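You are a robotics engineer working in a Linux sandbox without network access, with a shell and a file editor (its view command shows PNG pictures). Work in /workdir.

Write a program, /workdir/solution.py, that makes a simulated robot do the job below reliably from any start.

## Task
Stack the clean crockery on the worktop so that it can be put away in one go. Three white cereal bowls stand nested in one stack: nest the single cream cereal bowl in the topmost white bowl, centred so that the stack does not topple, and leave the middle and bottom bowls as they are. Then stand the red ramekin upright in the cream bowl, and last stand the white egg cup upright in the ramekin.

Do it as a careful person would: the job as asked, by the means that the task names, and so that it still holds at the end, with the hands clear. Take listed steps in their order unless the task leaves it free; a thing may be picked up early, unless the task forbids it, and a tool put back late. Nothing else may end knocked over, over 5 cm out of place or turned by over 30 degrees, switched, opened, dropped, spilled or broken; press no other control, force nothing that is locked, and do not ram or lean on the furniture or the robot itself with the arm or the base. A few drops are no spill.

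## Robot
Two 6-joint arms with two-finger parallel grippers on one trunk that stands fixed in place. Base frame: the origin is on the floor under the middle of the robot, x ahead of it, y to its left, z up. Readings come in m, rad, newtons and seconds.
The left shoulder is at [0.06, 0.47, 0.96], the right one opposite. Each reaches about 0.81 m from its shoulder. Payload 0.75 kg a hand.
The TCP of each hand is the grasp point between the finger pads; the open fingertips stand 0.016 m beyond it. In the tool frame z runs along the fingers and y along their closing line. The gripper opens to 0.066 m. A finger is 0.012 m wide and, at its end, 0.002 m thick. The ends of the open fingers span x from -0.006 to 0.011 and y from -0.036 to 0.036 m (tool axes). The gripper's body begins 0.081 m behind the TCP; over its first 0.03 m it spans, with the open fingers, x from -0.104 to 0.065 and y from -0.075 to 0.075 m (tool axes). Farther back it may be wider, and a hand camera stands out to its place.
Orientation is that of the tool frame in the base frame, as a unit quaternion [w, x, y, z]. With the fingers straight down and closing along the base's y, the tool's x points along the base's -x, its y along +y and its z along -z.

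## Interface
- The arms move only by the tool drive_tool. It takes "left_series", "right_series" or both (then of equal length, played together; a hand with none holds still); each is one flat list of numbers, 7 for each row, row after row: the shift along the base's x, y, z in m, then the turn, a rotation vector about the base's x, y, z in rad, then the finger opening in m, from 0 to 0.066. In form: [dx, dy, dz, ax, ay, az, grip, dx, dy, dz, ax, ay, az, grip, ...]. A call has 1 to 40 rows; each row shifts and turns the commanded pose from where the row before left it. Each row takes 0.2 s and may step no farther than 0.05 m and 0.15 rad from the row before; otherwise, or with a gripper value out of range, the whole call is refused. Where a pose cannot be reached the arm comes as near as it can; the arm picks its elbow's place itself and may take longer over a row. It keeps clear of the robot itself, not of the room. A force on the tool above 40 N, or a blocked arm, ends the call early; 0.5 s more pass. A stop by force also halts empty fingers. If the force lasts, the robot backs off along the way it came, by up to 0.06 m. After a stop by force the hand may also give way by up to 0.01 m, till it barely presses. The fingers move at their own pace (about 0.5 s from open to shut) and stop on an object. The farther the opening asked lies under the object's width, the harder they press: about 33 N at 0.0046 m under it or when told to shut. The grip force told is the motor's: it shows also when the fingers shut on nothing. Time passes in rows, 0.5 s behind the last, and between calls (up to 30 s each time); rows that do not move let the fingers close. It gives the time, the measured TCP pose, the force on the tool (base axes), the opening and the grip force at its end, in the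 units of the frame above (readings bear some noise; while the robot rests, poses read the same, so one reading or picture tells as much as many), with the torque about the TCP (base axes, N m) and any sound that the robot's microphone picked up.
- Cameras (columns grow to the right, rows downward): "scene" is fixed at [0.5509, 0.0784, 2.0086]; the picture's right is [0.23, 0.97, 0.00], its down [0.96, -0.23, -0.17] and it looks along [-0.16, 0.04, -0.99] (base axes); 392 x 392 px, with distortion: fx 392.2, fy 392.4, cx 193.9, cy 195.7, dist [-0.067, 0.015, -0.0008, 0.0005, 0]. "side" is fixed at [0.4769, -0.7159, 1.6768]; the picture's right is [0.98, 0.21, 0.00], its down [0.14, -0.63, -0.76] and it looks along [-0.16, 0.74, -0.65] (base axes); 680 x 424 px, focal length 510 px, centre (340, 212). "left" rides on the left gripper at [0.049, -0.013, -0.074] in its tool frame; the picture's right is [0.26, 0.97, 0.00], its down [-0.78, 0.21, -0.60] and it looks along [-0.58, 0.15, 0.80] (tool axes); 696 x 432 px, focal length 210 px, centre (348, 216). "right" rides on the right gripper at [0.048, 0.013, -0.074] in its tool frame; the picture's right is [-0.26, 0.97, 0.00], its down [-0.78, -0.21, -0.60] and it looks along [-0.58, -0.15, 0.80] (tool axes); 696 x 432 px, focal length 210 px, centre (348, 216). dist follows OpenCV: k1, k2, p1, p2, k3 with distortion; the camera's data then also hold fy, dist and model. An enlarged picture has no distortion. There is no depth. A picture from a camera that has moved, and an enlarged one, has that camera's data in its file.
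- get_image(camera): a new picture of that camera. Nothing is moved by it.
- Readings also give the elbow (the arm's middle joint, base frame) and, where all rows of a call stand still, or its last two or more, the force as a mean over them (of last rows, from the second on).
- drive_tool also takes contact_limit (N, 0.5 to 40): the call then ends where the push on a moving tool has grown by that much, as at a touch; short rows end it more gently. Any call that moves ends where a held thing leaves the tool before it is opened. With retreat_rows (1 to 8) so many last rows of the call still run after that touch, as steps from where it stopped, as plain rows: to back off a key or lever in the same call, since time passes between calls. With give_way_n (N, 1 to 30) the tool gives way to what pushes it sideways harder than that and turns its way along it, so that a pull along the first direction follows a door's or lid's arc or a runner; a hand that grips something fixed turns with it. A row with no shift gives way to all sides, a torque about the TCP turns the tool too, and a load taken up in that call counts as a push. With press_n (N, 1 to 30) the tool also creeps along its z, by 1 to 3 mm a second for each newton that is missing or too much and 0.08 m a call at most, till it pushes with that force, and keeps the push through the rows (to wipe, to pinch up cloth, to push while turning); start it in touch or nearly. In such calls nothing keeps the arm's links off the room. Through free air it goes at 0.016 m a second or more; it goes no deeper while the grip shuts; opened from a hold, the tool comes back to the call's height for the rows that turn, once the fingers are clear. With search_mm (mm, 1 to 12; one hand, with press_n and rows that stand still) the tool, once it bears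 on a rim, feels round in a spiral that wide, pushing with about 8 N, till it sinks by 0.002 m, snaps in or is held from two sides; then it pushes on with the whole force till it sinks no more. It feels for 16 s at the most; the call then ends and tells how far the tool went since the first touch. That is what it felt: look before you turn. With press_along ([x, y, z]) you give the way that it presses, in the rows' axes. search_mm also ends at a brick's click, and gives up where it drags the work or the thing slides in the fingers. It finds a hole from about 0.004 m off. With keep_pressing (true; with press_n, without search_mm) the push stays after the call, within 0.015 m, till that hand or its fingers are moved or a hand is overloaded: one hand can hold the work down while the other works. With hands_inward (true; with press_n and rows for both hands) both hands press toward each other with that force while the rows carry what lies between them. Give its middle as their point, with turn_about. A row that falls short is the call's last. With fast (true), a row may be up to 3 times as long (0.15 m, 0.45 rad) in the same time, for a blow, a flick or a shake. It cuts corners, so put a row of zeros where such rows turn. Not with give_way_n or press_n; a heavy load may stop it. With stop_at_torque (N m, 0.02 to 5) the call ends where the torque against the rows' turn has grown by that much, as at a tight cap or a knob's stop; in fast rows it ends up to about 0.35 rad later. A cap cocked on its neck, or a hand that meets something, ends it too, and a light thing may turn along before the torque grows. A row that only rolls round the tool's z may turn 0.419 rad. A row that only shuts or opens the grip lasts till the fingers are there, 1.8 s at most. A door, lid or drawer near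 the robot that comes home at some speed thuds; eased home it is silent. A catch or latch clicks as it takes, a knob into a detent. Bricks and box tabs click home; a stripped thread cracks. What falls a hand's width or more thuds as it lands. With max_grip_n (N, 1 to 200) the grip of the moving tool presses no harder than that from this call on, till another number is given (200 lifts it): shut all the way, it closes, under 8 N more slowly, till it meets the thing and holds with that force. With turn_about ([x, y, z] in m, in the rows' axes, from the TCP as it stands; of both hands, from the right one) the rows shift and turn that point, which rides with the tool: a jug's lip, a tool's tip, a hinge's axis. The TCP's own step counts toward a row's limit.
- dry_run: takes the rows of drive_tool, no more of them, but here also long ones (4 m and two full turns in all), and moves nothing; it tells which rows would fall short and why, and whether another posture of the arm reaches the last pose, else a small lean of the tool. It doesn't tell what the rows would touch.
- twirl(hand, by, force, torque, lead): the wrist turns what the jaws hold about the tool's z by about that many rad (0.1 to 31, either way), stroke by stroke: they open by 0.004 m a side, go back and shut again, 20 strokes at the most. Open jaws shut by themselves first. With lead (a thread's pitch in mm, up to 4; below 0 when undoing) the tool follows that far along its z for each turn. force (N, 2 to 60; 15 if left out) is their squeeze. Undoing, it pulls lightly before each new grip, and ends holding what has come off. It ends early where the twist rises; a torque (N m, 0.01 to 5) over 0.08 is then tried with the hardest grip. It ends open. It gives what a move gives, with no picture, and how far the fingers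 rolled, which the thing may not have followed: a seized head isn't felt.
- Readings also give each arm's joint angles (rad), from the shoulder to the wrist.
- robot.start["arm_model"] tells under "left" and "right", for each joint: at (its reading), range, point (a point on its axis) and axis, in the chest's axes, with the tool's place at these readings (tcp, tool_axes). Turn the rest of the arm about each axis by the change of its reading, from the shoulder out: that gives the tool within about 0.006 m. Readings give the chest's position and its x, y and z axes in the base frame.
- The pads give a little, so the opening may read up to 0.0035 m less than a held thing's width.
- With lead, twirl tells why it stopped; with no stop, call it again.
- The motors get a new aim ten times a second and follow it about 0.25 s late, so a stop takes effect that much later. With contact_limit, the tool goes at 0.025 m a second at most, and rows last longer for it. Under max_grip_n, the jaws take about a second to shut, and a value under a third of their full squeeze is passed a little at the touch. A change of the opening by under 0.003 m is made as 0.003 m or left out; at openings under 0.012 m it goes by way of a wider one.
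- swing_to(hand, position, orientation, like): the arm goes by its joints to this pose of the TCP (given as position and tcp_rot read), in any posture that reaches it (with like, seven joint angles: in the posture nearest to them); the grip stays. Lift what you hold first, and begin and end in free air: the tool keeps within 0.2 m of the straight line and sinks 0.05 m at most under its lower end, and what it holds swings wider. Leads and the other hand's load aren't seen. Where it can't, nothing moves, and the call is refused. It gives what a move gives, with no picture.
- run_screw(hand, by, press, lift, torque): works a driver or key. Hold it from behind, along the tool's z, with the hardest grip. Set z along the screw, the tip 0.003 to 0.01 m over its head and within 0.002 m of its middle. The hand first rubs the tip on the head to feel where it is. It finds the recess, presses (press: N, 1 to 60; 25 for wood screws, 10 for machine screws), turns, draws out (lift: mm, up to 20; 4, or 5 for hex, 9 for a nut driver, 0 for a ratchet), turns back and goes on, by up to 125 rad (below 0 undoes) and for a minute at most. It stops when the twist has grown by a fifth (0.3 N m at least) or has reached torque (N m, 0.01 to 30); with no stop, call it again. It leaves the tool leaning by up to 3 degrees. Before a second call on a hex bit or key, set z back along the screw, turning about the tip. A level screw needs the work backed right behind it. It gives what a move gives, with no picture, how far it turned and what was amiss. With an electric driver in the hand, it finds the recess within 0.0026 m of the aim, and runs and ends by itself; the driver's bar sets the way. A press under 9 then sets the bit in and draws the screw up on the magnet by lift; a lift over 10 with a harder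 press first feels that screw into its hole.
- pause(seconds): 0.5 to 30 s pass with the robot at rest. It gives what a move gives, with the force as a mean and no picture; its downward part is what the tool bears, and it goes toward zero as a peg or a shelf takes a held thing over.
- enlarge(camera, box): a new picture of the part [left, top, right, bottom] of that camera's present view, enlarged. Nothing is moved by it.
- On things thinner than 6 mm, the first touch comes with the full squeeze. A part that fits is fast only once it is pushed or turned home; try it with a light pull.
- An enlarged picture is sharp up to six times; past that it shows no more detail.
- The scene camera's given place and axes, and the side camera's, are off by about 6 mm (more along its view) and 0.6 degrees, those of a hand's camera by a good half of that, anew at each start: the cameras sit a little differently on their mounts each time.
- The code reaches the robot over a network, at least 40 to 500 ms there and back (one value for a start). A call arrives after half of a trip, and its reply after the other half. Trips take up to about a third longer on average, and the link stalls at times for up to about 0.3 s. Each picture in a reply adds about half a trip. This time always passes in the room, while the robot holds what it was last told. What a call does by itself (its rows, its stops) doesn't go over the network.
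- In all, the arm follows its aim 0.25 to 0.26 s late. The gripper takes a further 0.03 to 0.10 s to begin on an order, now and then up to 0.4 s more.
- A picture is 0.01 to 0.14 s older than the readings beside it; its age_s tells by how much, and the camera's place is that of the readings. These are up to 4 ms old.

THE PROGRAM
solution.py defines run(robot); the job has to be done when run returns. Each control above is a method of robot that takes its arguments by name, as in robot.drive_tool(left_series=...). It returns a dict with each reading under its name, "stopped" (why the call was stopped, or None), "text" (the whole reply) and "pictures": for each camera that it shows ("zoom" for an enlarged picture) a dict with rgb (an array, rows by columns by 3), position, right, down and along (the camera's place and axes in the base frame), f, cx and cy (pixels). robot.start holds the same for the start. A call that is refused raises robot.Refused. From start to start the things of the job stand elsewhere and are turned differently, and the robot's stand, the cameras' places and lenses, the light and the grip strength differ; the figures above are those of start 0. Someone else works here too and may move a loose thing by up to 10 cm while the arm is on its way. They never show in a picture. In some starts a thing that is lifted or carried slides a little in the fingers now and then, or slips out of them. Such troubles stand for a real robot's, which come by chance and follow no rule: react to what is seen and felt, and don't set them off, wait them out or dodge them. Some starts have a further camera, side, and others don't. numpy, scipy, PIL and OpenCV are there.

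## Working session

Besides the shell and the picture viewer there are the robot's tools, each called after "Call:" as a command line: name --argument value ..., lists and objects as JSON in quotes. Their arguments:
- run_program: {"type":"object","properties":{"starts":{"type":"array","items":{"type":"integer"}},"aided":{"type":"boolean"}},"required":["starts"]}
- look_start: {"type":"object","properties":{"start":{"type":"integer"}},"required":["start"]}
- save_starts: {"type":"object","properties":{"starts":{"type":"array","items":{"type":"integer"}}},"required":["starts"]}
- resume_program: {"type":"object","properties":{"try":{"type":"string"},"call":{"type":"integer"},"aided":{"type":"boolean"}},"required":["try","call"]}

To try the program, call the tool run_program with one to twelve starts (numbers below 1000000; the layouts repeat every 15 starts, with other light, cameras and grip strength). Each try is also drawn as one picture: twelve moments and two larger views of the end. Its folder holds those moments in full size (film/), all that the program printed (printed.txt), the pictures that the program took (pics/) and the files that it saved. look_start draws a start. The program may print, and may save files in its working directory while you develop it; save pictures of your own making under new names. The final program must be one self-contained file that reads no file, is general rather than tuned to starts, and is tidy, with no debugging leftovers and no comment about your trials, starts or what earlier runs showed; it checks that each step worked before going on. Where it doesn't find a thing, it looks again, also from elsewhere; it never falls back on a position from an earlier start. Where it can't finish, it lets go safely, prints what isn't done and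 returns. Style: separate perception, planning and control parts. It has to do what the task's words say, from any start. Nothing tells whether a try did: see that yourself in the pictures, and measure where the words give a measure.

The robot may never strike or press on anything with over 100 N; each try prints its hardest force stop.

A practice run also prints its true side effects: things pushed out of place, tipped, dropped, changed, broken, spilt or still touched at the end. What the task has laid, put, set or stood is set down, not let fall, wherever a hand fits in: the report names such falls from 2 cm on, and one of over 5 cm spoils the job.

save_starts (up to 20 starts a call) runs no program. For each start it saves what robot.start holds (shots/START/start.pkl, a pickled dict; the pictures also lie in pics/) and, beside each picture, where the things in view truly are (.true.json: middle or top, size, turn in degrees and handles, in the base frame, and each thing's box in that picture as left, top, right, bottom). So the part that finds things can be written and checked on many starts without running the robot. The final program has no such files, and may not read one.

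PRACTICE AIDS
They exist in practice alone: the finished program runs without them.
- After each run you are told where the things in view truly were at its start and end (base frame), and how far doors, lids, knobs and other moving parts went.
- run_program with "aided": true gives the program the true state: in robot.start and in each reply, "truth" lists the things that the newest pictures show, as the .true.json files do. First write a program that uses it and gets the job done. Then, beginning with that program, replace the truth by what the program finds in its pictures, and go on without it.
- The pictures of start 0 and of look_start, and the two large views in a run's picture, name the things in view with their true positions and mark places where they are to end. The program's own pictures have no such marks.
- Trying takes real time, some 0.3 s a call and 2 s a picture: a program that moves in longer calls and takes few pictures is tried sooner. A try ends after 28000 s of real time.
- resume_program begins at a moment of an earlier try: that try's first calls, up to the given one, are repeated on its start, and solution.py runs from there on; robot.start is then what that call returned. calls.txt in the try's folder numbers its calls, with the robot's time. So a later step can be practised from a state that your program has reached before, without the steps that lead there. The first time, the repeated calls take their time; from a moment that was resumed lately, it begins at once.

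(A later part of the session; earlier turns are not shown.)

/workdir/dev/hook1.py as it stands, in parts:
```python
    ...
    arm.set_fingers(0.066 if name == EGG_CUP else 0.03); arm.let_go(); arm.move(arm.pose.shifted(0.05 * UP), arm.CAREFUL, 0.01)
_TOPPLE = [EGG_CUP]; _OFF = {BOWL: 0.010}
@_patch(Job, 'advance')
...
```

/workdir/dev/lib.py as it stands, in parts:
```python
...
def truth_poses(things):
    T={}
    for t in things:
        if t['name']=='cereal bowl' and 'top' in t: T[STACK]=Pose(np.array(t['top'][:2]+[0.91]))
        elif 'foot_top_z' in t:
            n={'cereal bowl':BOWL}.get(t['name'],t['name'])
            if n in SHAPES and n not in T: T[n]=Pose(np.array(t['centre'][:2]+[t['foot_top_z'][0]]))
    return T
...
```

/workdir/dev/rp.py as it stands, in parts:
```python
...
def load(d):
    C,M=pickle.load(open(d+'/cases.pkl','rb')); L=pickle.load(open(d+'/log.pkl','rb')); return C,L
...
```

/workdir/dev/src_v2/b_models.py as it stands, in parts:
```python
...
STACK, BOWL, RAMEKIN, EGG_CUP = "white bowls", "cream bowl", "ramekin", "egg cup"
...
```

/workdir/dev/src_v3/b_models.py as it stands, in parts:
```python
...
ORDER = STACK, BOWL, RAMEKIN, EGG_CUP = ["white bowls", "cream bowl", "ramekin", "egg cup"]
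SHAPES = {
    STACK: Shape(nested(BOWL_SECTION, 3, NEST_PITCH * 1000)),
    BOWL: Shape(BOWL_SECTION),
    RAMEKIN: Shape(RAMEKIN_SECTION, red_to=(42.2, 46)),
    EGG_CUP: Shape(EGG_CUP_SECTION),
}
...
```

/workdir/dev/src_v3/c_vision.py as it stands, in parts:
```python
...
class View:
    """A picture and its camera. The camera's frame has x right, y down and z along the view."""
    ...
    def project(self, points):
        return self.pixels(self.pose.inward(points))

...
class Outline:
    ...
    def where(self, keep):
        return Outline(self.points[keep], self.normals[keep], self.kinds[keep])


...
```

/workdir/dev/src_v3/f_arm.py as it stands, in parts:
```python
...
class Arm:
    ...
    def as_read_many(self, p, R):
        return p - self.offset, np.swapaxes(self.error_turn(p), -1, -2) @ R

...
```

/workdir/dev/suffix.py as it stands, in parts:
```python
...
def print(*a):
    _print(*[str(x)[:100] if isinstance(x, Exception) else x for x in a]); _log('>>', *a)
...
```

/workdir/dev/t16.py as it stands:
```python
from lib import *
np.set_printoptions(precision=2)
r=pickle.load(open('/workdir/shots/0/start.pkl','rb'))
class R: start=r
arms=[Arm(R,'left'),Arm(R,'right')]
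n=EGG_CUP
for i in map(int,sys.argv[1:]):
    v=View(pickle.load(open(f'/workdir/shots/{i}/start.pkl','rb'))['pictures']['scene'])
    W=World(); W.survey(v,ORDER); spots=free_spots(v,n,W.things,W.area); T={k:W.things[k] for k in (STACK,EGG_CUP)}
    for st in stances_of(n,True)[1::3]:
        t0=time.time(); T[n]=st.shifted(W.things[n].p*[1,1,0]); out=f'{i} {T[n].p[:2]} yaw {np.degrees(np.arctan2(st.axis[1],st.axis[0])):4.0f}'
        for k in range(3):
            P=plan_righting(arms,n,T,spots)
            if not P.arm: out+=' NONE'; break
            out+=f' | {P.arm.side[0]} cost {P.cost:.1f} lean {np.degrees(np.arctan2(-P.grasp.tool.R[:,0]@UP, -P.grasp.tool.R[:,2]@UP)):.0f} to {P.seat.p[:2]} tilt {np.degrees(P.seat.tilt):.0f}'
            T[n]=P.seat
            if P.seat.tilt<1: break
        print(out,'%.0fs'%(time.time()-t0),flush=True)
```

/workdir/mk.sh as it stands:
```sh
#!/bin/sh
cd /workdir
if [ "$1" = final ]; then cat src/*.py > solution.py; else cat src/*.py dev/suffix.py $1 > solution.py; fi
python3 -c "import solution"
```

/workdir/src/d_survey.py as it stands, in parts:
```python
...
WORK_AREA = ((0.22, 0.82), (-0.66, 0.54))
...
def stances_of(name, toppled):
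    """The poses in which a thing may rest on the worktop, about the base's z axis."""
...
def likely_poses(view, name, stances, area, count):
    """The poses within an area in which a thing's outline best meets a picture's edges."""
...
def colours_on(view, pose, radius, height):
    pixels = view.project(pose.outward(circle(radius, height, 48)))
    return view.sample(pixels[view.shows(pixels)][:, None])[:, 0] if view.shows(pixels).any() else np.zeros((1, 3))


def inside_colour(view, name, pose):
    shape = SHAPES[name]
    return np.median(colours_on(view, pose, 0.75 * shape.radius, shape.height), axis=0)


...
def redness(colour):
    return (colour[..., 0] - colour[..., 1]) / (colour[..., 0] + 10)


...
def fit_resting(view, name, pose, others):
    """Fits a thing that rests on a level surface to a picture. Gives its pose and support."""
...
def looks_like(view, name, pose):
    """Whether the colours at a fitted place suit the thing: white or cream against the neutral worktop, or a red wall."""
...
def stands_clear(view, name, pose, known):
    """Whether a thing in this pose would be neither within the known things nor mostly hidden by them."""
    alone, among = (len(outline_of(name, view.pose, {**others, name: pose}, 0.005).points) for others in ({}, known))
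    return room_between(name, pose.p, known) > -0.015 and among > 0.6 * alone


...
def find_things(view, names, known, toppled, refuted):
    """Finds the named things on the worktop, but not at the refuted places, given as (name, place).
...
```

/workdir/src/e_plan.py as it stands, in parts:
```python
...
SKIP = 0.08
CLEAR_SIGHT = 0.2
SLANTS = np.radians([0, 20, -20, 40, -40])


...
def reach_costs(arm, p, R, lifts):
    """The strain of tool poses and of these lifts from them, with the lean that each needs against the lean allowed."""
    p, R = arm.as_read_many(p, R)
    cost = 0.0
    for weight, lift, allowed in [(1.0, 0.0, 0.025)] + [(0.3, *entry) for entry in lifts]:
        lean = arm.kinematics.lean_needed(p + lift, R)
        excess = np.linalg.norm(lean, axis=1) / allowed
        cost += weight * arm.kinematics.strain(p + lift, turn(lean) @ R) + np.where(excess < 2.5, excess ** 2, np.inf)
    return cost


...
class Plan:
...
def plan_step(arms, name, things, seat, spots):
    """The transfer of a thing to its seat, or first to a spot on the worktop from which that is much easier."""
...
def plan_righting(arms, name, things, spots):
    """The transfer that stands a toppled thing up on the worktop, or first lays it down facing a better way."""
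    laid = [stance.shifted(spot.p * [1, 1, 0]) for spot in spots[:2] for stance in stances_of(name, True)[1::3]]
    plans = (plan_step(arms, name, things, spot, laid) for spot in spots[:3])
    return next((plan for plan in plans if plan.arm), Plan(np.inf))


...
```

```bash
cd /workdir; python3 - <<'E'
def sub(f, a, b):
    s = open(f).read(); assert s.count(a) == 1, (f, a, s.count(a)); open(f, 'w').write(s.replace(a, b))
f='src/e_plan.py'
sub(f, '''    plans = (plan_step(arms, name, things, spot, laid) for spot in spots[:3])
    return next((plan for plan in plans if plan.arm), Plan(np.inf))
''', '''    plans = [plan_step(arms, name, things, spot, laid) for spot in spots[:3]]
    return min(plans, key=lambda plan: plan.cost, default=Plan(np.inf))
''')
sub(f, '''    p, R = arm.as_read_many(p, R)
    cost = 0.0
''', '''    cost = np.where(-R[:, 2, 2] > np.cos(FLATTEST), 0.0, np.inf)
    p, R = arm.as_read_many(p, R)
''')
sub(f, 'CLEAR_SIGHT = 0.2\n', 'CLEAR_SIGHT = 0.2\nFLATTEST = np.radians(58)\n')
E
./mk.sh; cd dev; cat > t17.py <<'E'
from lib import *
s=pickle.load(open('/workdir/shots/34/start.pkl','rb')); v=View(s['pictures']['scene'])
T=truth_poses(json.load(open('/workdir/shots/34/pics/000_scene.true.json'))['things'])
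F=find_things(v,ORDER,{},False,[]); K={n:F[n] for n in (STACK,BOWL)}
print(T[RAMEKIN].p*1e3)
for p in likely_poses(v,RAMEKIN,stances_of(RAMEKIN,False),WORK_AREA,8):
    q,sup=fit_resting(v,RAMEKIN,p,K); wall=np.concatenate([colours_on(v,q,SHAPES[RAMEKIN].radius-0.001,z) for z in (0.043,0.03,0.015)])
    print(q.p*1e3,'%.2f'%sup,stands_clear(v,RAMEKIN,q,K),looks_like(v,RAMEKIN,q),'%.2f %.2f'%(np.percentile(redness(wall),95),redness(inside_colour(v,RAMEKIN,q))))
u=v.project(T[RAMEKIN].p).astype(int); im=v.rgb[:,:,::-1].astype(np.uint8)
cv2.imwrite('/workdir/pics/v.png',np.c_['1,3',cv2.resize(im,(600,600),interpolation=cv2.INTER_CUBIC),cv2.resize(im[u[1]-40:u[1]+40,u[0]-40:u[0]+40],(600,600),interpolation=cv2.INTER_CUBIC)])
E
python3 t17.py & python3 t16.py 4 11 | cut -c1-150; wait
```

```text
[ 319. -333.  910.]
[808.8 -82.6 910. ] 0.39 True True 0.26 0.14
[670.3 473.1 910. ] 0.38 True False 0.24 0.21
[ 323.  -329.7  910. ] 0.44 True True 0.18 0.07
[803.7  49.  910. ] 0.30 True False 0.31 0.24
[628.9 460.5 910. ] 0.27 True True 0.28 0.17
[775.3 467.4 910. ] 0.16 True False 0.17 0.09
[803.5 115.3 910. ] 0.16 True False 0.26 0.23
[244.5 492.1 910. ] 0.24 True False 0.13 0.04
4 [ 0.49 -0.27] yaw    0 | r cost 9.5 lean -85 to [ 0.51 -0.14] tilt 86 | r cost 2.2 lean -45 to [ 0.49 -0.16] tilt 0 7s
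4 [ 0.5  -0.29] yaw   45 | r cost 9.9 lean -85 to [ 0.51 -0.14] tilt 86 | r cost 2.2 lean -45 to [ 0.49 -0.16] tilt 0 7s
4 [ 0.52 -0.3 ] yaw   90 | r cost 6.4 lean -50 to [ 0.49 -0.16] tilt 0 5s
4 [ 0.55 -0.29] yaw  135 | r cost 1.9 lean -50 to [ 0.49 -0.16] tilt 0 2s
4 [ 0.55 -0.27] yaw  180 | r cost 1.6 lean -45 to [ 0.49 -0.16] tilt 0 2s
4 [ 0.55 -0.25] yaw -135 | r cost 1.8 lean -45 to [ 0.49 -0.16] tilt 0 2s
4 [ 0.52 -0.24] yaw  -90 | r cost 5.1 lean -35 to [ 0.49 -0.16] tilt 0 5s
4 [ 0.5  -0.25] yaw  -45 | r cost 6.5 lean -50 to [ 0.49 -0.16] tilt 0 5s
11 [ 0.52 -0.25] yaw    0 | r cost 11.9 lean 85 to [ 0.6  -0.18] tilt 86 | r cost 2.5 lean -35 to [ 0.54 -0.22] tilt 0 7s
11 [ 0.53 -0.27] yaw   45 | r cost 13.4 lean 90 to [ 0.6  -0.18] tilt 86 | r cost 2.5 lean -35 to [ 0.54 -0.22] tilt 0 7s
11 [ 0.55 -0.28] yaw   90 | r cost 7.9 lean -55 to [ 0.54 -0.22] tilt 0 5s
11 [ 0.57 -0.27] yaw  135 | r cost 4.0 lean -45 to [ 0.57 -0.18] tilt 0 5s
11 [ 0.58 -0.25] yaw  180 | r cost 1.6 lean -45 to [ 0.54 -0.22] tilt 0 2s
11 [ 0.57 -0.23] yaw -135 | r cost 1.6 lean -45 to [ 0.54 -0.22] tilt 0 2s
11 [ 0.55 -0.22] yaw  -90 | r cost 4.8 lean -30 to [ 0.54 -0.22] tilt 0 5s
11 [ 0.53 -0.23] yaw  -45 | r cost 7.5 lean -55 to [ 0.54 -0.22] tilt 0 5s
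```

View /workdir/pics/v.png

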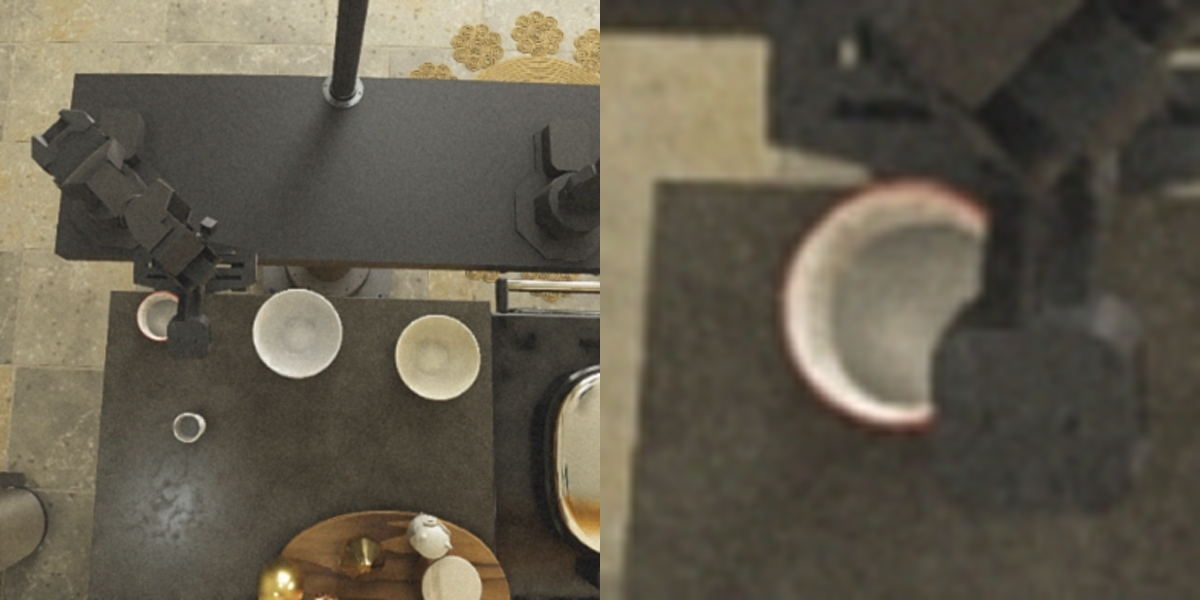

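```bash
cd /workdir; sed -i 's/_OFF = {BOWL: 0.010}/_OFF = {}/' dev/hook1.py; ./mk.sh dev/hook1.py
```

```text
(no output)
```

Call:
run_program --starts '[4,10,12]' --aided true

```text
start 4: the program ran to its end; ended at 265 s after 119 calls; force stops 0; side effects: none; picture: runs/011_start4/film.png
truly, at the start (base frame, m): cereal bowl middle [0.38, 0.169, 0.944], turned -85.0 degrees; cereal bowl top [0.349, -0.08, 0.967], turned -90.0 degrees; ramekin middle [0.319, -0.333, 0.933], turned 136.0 degrees; bowl top [0.38, 0.169, 0.918], turned -85.0 degrees; egg cup middle [0.517, -0.269, 0.941], turned 171.0 degrees; ramekin top [0.319, -0.333, 0.918], turned 136.0 degrees; cereal bowl middle [0.349, -0.08, 0.993], turned -90.0 degrees; cereal bowl middle [0.349, -0.08, 0.969], turned -90.0 degrees; cereal bowl middle [0.349, -0.08, 0.944], turned -90.0 degrees; right hotplate lid middle [0.567, 0.575, 0.904], turned to -0.0 degrees (shut 0.0, open 88.0)
truly, at the end (base frame, m): cereal bowl middle [0.348, -0.078, 1.018], turned -154.0 degrees; cereal bowl top [0.349, -0.08, 0.967], turned -90.0 degrees; ramekin middle [0.348, -0.078, 1.022], turned -158.0 degrees; bowl top [0.348, -0.078, 0.992], turned -154.0 degrees; egg cup middle [0.502, -0.286, 0.933], turned -177.0 degrees; ramekin top [0.348, -0.078, 1.007], turned -158.0 degrees; right hotplate lid middle [0.567, 0.575, 0.904], turned to -0.0 degrees (shut 0.0, open 88.0)
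truly, parts that move: right hotplate lid turns from 0 (shut) to 88 (open) degrees: -0 at the start, -0 to -0 on the way, -0 at the end; right unit top drawer slides from 0 (shut) to 420 (open) mm: 0 at the start, 0 to 0 on the way, 0 at the end; salt mill head turns from 0 (shut) to 360 (open) degrees: 0 at the start, 0 to 0 on the way, 0 at the end
t14 PICK egg cup right cost 0.2 depth 22 skew 10 RELAY
topple egg cup 1.0
t59 PICK cream bowl left cost 2.3 depth 18 skew -10
t136 PICK ramekin right cost 1.2 depth 26 skew 0
Setback: the ramekin is no longer before the fingers
t155 PICK ramekin right cost 1.2 depth 26 skew 0
Setback: the egg cup is not where it was
t236 missing [('egg cup', 'TRUE [ 502. -286.  933.] tilt 86')]
t242 missing [('egg cup', 'TRUE [ 502. -286.  933.] tilt 86')]
t242 missing [('egg cup', 'TRUE [ 502. -286.  933.] tilt 86')]
Done: all is stacked.
end t265 calls 120 pictures 47 cpu 24

start 10: the program ran to its end; ended at 401 s after 173 calls; force stops 0; side effects: none; picture: runs/011_start10/film.png
truly, at the start (base frame, m): cereal bowl middle [0.432, 0.129, 0.944], turned -49.0 degrees; cereal bowl top [0.394, -0.13, 0.967], turned -90.0 degrees; ramekin middle [0.383, -0.344, 0.933], turned 125.0 degrees; bowl top [0.432, 0.129, 0.918], turned -49.0 degrees; egg cup middle [0.557, -0.39, 0.941], turned -102.0 degrees; ramekin top [0.383, -0.344, 0.918], turned 125.0 degrees; cereal bowl middle [0.394, -0.13, 0.993], turned -90.0 degrees; cereal bowl middle [0.394, -0.13, 0.969], turned -90.0 degrees; cereal bowl middle [0.394, -0.13, 0.944], turned -90.0 degrees; right hotplate lid middle [0.617, 0.525, 0.904], turned to -0.0 degrees (shut 0.0, open 88.0)
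truly, at the end (base frame, m): cereal bowl middle [0.389, -0.135, 1.024], turned -121.0 degrees; cereal bowl top [0.396, -0.106, 0.975], turned -84.0 degrees; ramekin middle [0.389, -0.136, 1.029], turned 153.0 degrees; bowl top [0.389, -0.133, 0.998], turned -121.0 degrees; egg cup middle [0.541, -0.292, 0.933], turned -179.0 degrees; ramekin top [0.389, -0.135, 1.014], turned 153.0 degrees; right hotplate lid middle [0.617, 0.525, 0.904], turned to -0.0 degrees (shut 0.0, open 88.0)
truly, parts that move: right hotplate lid turns from 0 (shut) to 88 (open) degrees: -0 at the start, -0 to -0 on the way, -0 at the end; right unit top drawer slides from 0 (shut) to 420 (open) mm: 0 at the start, 0 to 0 on the way, 0 at the end; salt mill head turns from 0 (shut) to 360 (open) degrees: 0 at the start, 0 to 0 on the way, 0 at the end
t16 PICK egg cup right cost 0.5 depth 22 skew 10 RELAY
topple egg cup 0.9
t55 missing [('egg cup', 'TRUE [ 541. -292.  933.] tilt 86')]
t66 PICK cream bowl left cost 5.0 depth 15 skew -40
Setback: the cream bowl doesn't stand in the pile as it should
t181 missing [('cream bowl', 'TRUE [ 397. -138. 1023.] tilt 19'), ('egg cup', 'TRUE [ 541. -292.  933.] tilt 86')]
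t189 missing [('cream bowl', 'TRUE [ 397. -138. 1023.] tilt 19'), ('egg cup', 'TRUE [ 541. -292.  933.] tilt 86')]
t189 missing [('cream bowl', 'TRUE [ 397. -138. 1023.] tilt 19'), ('egg cup', 'TRUE [ 541. -292.  933.] tilt 86')]
t210 PICK cream bowl right cost 1.5 depth 18 skew -10
t226 slid [-1.4 -0.2  4.4] [-0.7  0.1 -0.9] depth 14.1
t286 missing [('egg cup', 'TRUE [ 541. -292.  933.] tilt 86')]
t298 PICK ramekin right cost 2.0 depth 22 skew -0
t321 slid [0.  0.2 4.2] [-0.9  1.8  0. ] depth 17.2
t366 missing [('egg cup', 'TRUE [ 541. -292.  933.] tilt 86')]
t373 missing [('egg cup', 'TRUE [ 541. -292.  933.] tilt 86')]
t373 missing [('egg cup', 'TRUE [ 541. -292.  933.] tilt 86')]
Done: all is stacked.
end t400 calls 174 pictures 62 cpu 57

start 12: the program ran to its end; ended at 338 s after 141 calls; force stops 0; side effects: none; picture: runs/011_start12/film.png
truly, at the start (base frame, m): cereal bowl middle [0.41, 0.232, 0.944], turned 54.0 degrees; cereal bowl top [0.39, -0.015, 0.967], turned -90.0 degrees; ramekin middle [0.326, -0.232, 0.933], turned 171.0 degrees; bowl top [0.41, 0.232, 0.918], turned 54.0 degrees; egg cup middle [0.549, -0.18, 0.941], turned 103.0 degrees; ramekin top [0.326, -0.232, 0.918], turned 171.0 degrees; right hotplate lid middle [0.567, 0.725, 0.904], turned to -0.0 degrees (shut 0.0, open 88.0)
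truly, at the end (base frame, m): cereal bowl middle [0.39, -0.013, 1.018], turned 3.0 degrees; cereal bowl top [0.39, -0.015, 0.967], turned -90.0 degrees; ramekin middle [0.39, -0.013, 1.022], turned -170.0 degrees; bowl top [0.39, -0.013, 0.992], turned 3.0 degrees; egg cup middle [0.593, -0.047, 0.933], turned 51.0 degrees; ramekin top [0.39, -0.013, 1.007], turned -170.0 degrees; right hotplate lid middle [0.567, 0.725, 0.904], turned to -0.0 degrees (shut 0.0, open 88.0)
truly, parts that move: right hotplate lid turns from 0 (shut) to 88 (open) degrees: -0 at the start, -0 to -0 on the way, -0 at the end; right unit top drawer slides from 0 (shut) to 420 (open) mm: 0 at the start, 0 to 0 on the way, 0 at the end; salt mill head turns from 0 (shut) to 360 (open) degrees: 0 at the start, 0 to 0 on the way, 0 at the end; pepper mill head turns from 0 (shut) to 360 (open) degrees: -0 at the start, -0 to -0 on the way, -0 at the end
t11 PICK egg cup right cost 1.0 depth 20 skew 30 RELAY
topple egg cup 0.4
t53 PICK cream bowl left cost 1.8 depth 18 skew -10
t116 PICK ramekin right cost 4.3 depth 18 skew 20
Setback: the ramekin is no longer before the fingers
t127 missing [('egg cup', 'TRUE [593. -47. 933.] tilt 86')]
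t139 PICK ramekin right cost 4.3 depth 18 skew 20
t183 missing [('egg cup', 'TRUE [593. -47. 933.] tilt 86')]
Setback: the egg cup is not where it was
t210 missing [('egg cup', 'TRUE [593. -47. 933.] tilt 86')]
t216 missing [('egg cup', 'TRUE [593. -47. 933.] tilt 86')]
t216 missing [('egg cup', 'TRUE [593. -47. 933.] tilt 86')]
Setback: no hand can take the egg cup where it is
t249 missing [('egg cup', 'TRUE [593. -47. 933.] tilt 86')]
t255 missing [('egg cup', 'TRUE [593. -47. 933.] tilt 86')]
t255 missing [('egg cup', 'TRUE [593. -47. 933.] tilt 86')]
t274 missing [('egg cup', 'TRUE [593. -47. 933.] tilt 86')]
t287 missing [('egg cup', 'TRUE [593. -47. 933.] tilt 86')]
Setback: no hand can take the egg cup where it is
t312 missing [('egg cup', 'TRUE [593. -47. 933.] tilt 86')]
t317 missing [('egg cup', 'TRUE [593. -47. 933.] tilt 86')]
t317 missing [('egg cup', 'TRUE [593. -47. 933.] tilt 86')]
Done: all is stacked.
end t338 calls 142 pictures 57 cpu 78
```

```bash
cd /workdir; for s in 4 10 12; do grep -E "measure" runs/011_start$s/dev.txt | tail -3 | cut -c1-200; done; sed -n '/PICK cream bowl left/,/Setback/p' runs/011_start10/dev.txt | cut -c1-230
```

```text
P40 measure True ramek 0.82/149 fits 1 centre [ 352.6  -77.7 1022.9] tilt 3.1 off seat [-0.3  1.7  0.5] TRUE [ 348.  -78. 1022.] tilt 0
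P46 measure False egg c 0.60/22 fits 4 centre [ 352.4  -77.  1038.9] tilt 0.0 off seat [0. 0. 0.] TRUE [ 502. -286.  933.] tilt 86
P47 measure True egg c 0.66/25 fits 4 centre [ 351.5  -78.8 1038.2] tilt 1.6 off seat [-1.7 -2.3 -0.6] TRUE [ 502. -286.  933.] tilt 86
P57 measure True ramek 0.86/187 fits 1 centre [ 397.9 -137.9 1028.1] tilt 0.3 off seat [0.1 0.2 1.2] TRUE [ 389. -136. 1029.] tilt 3
P61 measure False egg c 0.57/22 fits 4 centre [ 397.9 -137.9 1044.1] tilt 0.0 off seat [0. 0. 0.] TRUE [ 541. -292.  933.] tilt 86
P62 measure True egg c 0.63/22 fits 4 centre [ 393.  -135.9 1042.7] tilt 1.0 off seat [-5.4  1.7 -1.5] TRUE [ 541. -292.  933.] tilt 86
P45 measure False egg c 0.55/22 fits 4 centre [ 378.9  -14.3 1037.9] tilt 0.0 off seat [0. 0. 0.] TRUE [593. -47. 933.] tilt 86
P50 measure False egg c 0.56/22 fits 4 centre [ 378.9  -14.3 1037.9] tilt 0.0 off seat [0. 0. 0.] TRUE [593. -47. 933.] tilt 86
P57 measure True egg c 0.62/22 fits 4 centre [ 379.3  -17.1 1037.6] tilt 1.6 off seat [ 0.3 -3.7 -0.3] TRUE [593. -47. 933.] tilt 86
>> t66 PICK cream bowl left cost 5.0 depth 15 skew -40
   #26 t70 l rows 6 want [ -8.1   4.1 -37.2] miss [ 1.   1.5 -0.6]  [ 356.4  162.7 1015.2] gap 34.1 f 0 F [  9. -15.   1.]  
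P9 locate True cream 1.00/153 fits 1 offset [ 7.8 -6.  -4.4] change [ 0.7 -0.3  0.6] twist [-0.3  0.5 -0.2] 
   #28 t74 l rows 10 want [  7.3  -5.9 -38.7] miss [-0.7 -1.1  4.6]  [362.3 155.7 980.9] gap 34.1 f 0 F [ 0. -3.  6.]  
   #29 t75 l rows 3 want [ 0.7  1.1 -4.6] miss [0.1 0.4 0.3]  [363.1 157.2 976.6] gap 34.1 f 0 F [-1. -3.  6.]  
P10 locate True cream 0.97/166 fits 1 offset [ 7.5 -6.  -3.4] change [-0.2  0.1  1. ] twist [-0.3  0.6 -0.2] 
   #31 t78 l rows 3 d [0. 0. 0.] [0. 0. 0.] g0 -> [363.6 157.5 976.1] gap 4.3 f 31 F [-2. -0.  6.]  
P11 grip True cream 1.00/124 fits 1 centre [436.9 123.6 944. ] tilt 1.1 slid [ 0.  -2.3  0.2] [-0.8 -0.  -0.7] depth 13.2 TRUE [431. 130. 945.] tilt 1
   #33 t81 l rows 10 want [ 0.  0. 40.] miss [ 0.1 -1.  -9.8]  [ 363.3  156.6 1006. ] gap 4.3 f 31 F [  2.  -5. -10.]  
P12 grip True cream 0.99/124 fits 1 centre [433.6 123.4 966.5] tilt 5.2 slid [-0.4 -0.6 -0.2] [-0.1 -0.   0.6] depth 12.9 TRUE [427. 130. 967.] tilt 5
   #35 t87 l rows 19 want [ 94.6 -43.9  11.3] miss [-0.4  2.2 -5. ]  [ 457.3  114.8 1012.2] gap 4.0 f 32 F [ 10. -12.  -4.]  
P13 grip True cream 0.91/116 fits 6 centre [460.5  40.7 974.3] tilt 4.9 slid [ 1.  -0.5 -0.9] [ 2.5 -0.4  1.9] depth 13.9 TRUE [456.  45. 972.] tilt 3
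   #37 t94 l rows 18 want [ -47.1 -175.3  122.4] miss [1.8 3.2 9.5]  [ 412.   -57.1 1143.9] gap 4.0 f 31 F [-13.  27. -19.]  
   #38 t96 l rows 4 want [-1.8 -3.2 -9.5] miss [ 0.1 -0.5  1. ]  [ 410.3  -60.8 1135.4] gap 4.0 f 32 F [-14.  27. -19.]  
P14 grip True cream 0.68/115 fits 6 centre [ 401.5 -136.  1103.5] tilt 0.4 slid [ 0.  -0.1  0. ] [-0.  -0.7 -0.1] depth 13.9 TRUE [ 398. -133. 1102.] tilt 2
P14 locate True white 0.97/36 fits 1 offset [10.  -4.3 -2.9] change [2.5 1.6 0.4] twist [-0.1  0.4 -0.2] 
   #40 t102 l rows 10 want [ -2.5  -1.1 -36.4] miss [  2.   -1.6 -13.7]  [ 409.5  -63.6 1085.2] gap 4.0 f 31 F [ 17. -30.   5.]  
   #41 t104 l rows 6 want [-2.   1.6 13.7] miss [-0.3  0.  -1.5]  [ 407.2  -62.  1097.4] gap 3.4 f 30 F [  3.  -2. -12.]  
P15 grip True cream 0.71/105 fits 6 centre [ 400.5 -133.7 1064.2] tilt 2.9 slid [ 0.3 -0.4 -0. ] [ 1.1 -2.1  0.6] depth 13.9 TRUE [ 396. -134. 1060.] tilt 1
P15 locate True white 0.95/54 fits 1 offset [ 9.4 -4.6 -2.9] change [-0.6 -0.3  0.1] twist [-0.   0.4 -0.2] 
   #43 t109 l rows 8 want [  0.4  -0.2 -27.1] miss [-1.4 -0.2  3.1]  [ 406.1  -62.1 1073.3] gap 3.4 f 31 F [ 14. -24.   3.]  
   #44 t111 l rows 3 want [ 1.4  0.2 -3.1] miss [-0.7  1.1 -0.2]  [ 406.8  -60.8 1070. ] gap 3.4 f 31 F [ 1. -0. -2.]  
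P16 grip True cream 0.69/103 fits 6 centre [ 401.9 -134.2 1039.5] tilt 0.2 slid [ 0.1 -0.1 -0. ] [ 0.3 -0.   0.2] depth 13.9 TRUE [ 398. -135. 1035.] tilt 3
P16 locate True white 0.95/47 fits 1 offset [ 9.  -5.1 -2.7] change [-0.4 -0.5  0.1] twist [ 0.1  0.3 -0.2] 
   #46 t116 l rows 7 want [  0.5  -0.9 -14.3] miss [-0.8 -0.4  3.5]  [ 407.   -61.9 1059.5] gap 3.4 f 31 F [ 4. -9.  3.]  
   #47 t117 l rows 3 want [ 0.8  0.4 -3.5] miss [-1.2 -0.4  2.9]  [ 406.6  -61.9 1058.9] gap 3.4 f 31 F [ 2. -6.  3.]  
   #48 t119 l rows 3 want [ 1.2  0.4 -2.9] miss [-0.7  0.   1.6]  [ 407.1  -61.5 1057.6] gap 3.4 f 30 F [-2.  1. -0.]  
P17 grip True cream 0.75/104 fits 6 centre [ 401.1 -135.3 1026.5] tilt 0.3 slid [-0.1 -0.1  0.1] [0.3 0.3 0.2] depth 13.8 TRUE [ 397. -135. 1023.] tilt 3
P17 locate True white 0.91/65 fits 1 offset [ 8.8 -4.9 -2.5] change [-0.3  0.2  0.2] twist [ 0.2  0.3 -0.3] 
   #50 t123 l rows 4 want [ 1.1 -0.4 -8.3] miss [-0.4 -0.3  7. ]  [ 407.7  -62.  1056. ] gap 3.4 f 31 F [-0. -2.  5.]  
   #51 t125 l rows 4 want [ 0.4  0.3 -7. ] miss [ 1.1 -0.7  4.9]  [ 409.2  -62.4 1053.9] gap 3.4 f 31 F [-0. -3.  7.]  
   #52 t127 l rows 3 want [-1.1  0.7 -4.9] miss [ 1.6 -0.5  4.5]  [ 409.7  -62.2 1053.5] gap 3.4 f 31 F [ 3. -6.  8.]  
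   #53 t128 l rows 3 want [-1.6  0.5 -4.5] miss [1.6 0.6 4.4]  [ 409.7  -61.1 1053.4] gap 3.4 f 31 F [ 4. -4. 10.]  
   #54 t130 l rows 3 want [-1.6 -0.6 -4.4] miss [1.3 0.5 4.3]  [ 409.4  -61.2 1053.3] gap 3.4 f 31 F [  7. -13.  17.]  
P18 grip True cream 0.74/102 fits 6 centre [ 403.7 -135.7 1024.6] tilt 2.3 slid [-0.   0.1 -0.1] [-1.1  1.  -0.8] depth 13.9 TRUE [ 399. -136. 1022.] tilt 5
P18 locate True white 0.93/60 fits 1 offset [ 7.5 -5.5 -2.6] change [-1.2 -0.6 -0.1] twist [ 0.5  0.3 -0.3] 
   #56 t134 l rows 3 want [ 0.2 -0.3 -3.8] miss [-0.8  0.6  4.3]  [ 408.7  -60.6 1053.6] gap 3.4 f 31 F [-6. 13.  3.]  
   #57 t136 l rows 3 want [ 0.8 -0.6 -4.3] miss [-0.7  0.1  4.4]  [ 408.8  -61.1 1053.7] gap 3.4 f 32 F [-7. 15.  5.]  
   #58 t138 l rows 3 want [ 0.7 -0.1 -4.4] miss [-0.8 -0.1  4.4]  [ 408.7  -61.3 1053.7] gap 3.4 f 31 F [  6. -11.  20.]  
   #59 t139 l rows 3 want [ 0.8  0.1 -4.4] miss [-0.6 -0.8  4.3]  [ 408.9  -62.  1053.6] gap 3.4 f 31 F [  4. -10.  24.]  
   #60 t141 l rows 3 want [ 0.6  0.8 -4.3] miss [-0.1 -0.5  4.1]  [ 409.4  -61.7 1053.4] gap 3.4 f 31 F [-1. -2. 18.]  
P19 grip True cream 0.62/108 fits 6 centre [ 401.7 -136.8 1025.5] tilt 3.0 slid [-0.1  0.1  0.1] [-2.   0.7 -1.6] depth 13.8 TRUE [ 398. -137. 1022.] tilt 5
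P19 locate True white 0.93/56 fits 1 offset [ 7.3 -5.2 -2.8] change [-0.2  0.3 -0.1] twist [ 0.5  0.3 -0.3] 
   #62 t145 l rows 4 want [ 0.6 -0.3 -3.5] miss [0.3 0.2 3.6]  [ 410.1  -61.6 1053.5] gap 3.4 f 31 F [-8. 17. 10.]  
   #63 t147 l rows 3 want [-0.3 -0.2 -3.6] miss [0.3 0.1 3.6]  [ 410.1  -61.7 1053.5] gap 3.4 f 31 F [-8. 17. 11.]  
   #64 t148 l rows 3 want [-0.3 -0.1 -3.6] miss [0.3 0.4 3.4]  [ 410.1  -61.4 1053.3] gap 3.4 f 31 F [-8. 14. 15.]  
   #65 t150 l rows 3 want [-0.3 -0.4 -3.4] miss [0.7 0.6 3.2]  [ 410.5  -61.2 1053.1] gap 3.4 f 31 F [ 5. -7. 30.]  
   #66 t151 l rows 3 want [-0.7 -0.6 -3.2] miss [0.8 0.1 3.1]  [ 410.6  -61.7 1053. ] gap 3.4 f 31 F [-1. -0. 24.]  
P20 grip True cream 0.63/112 fits 6 centre [ 403.2 -137.2 1023.9] tilt 3.4 slid [-0.5  0.   0.6] [-2.   1.7 -1.6] depth 13.0 TRUE [ 399. -137. 1022.] tilt 5
P20 locate True white 0.92/66 fits 1 offset [ 6.3 -5.3 -2.8] change [-1.  -0.1 -0.1] twist [ 0.6  0.3 -0.4] 
   #68 t156 l rows 3 d [0. 0. 0.] [0. 0. 0.] g14 -> [ 408.9  -62.7 1024.8] gap 16.7 f 8 F [ 3. -4. 15.]  
   #69 t159 l rows 10 want [ 4.6 11.2 38.1] miss [ -7.2  -3.1 -27.1]  [ 406.3  -54.6 1035.8] gap 16.7 f 7 F [ -7.   7. -11.]  
   #70 t161 l rows 9 want [ 7.2  3.1 27.1] miss [ -1.   -2.7 -14.2]  [ 412.5  -54.2 1048.7] gap 17.4 f 8 F [  5. -19.  -3.]  
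   #71 t164 l rows 7 want [ 1.   2.7 14.2] miss [ 0.5 -0.6 -9.1]  [ 414.   -52.1 1053.8] gap 17.7 f 11 F [  7. -18.  -6.]  
P21 locate False white 0.39/123 fits 5 offset [ 6.3 -5.3 -2.8] change [0. 0. 0.] twist [ 0.6  0.3 -0.4] 
   #73 t168 l rows 7 want [ 0.  0. 45.] miss [ 5.7  7.5 26.4]  [ 419.5  -44.3 1125.2] gap 14.3 f 0 F [-14.  24. -14.]  
   #74 t171 l rows 9 want [ -5.7  -7.5 -26.4] miss [ 1.5  2.1 -2.8]  [ 415.3  -49.7 1096. ] gap 14.3 f 0 F [-13.  23. -11.]  
P22 locate True white 0.75/57 fits 5 offset [ 7.4 -6.  -2.6] change [ 1.  -0.7  0.2] twist [ 0.5  0.3 -0.2] 
P22 measure False cream 0.28/97 fits 4 centre [ 402.2 -137.2 1023.8] tilt 3.4 off seat [ 1.  -3.7  6.4] TRUE [ 397. -138. 1023.] tilt 19
>> Setback: the cream bowl doesn't stand in the pile as it should
```

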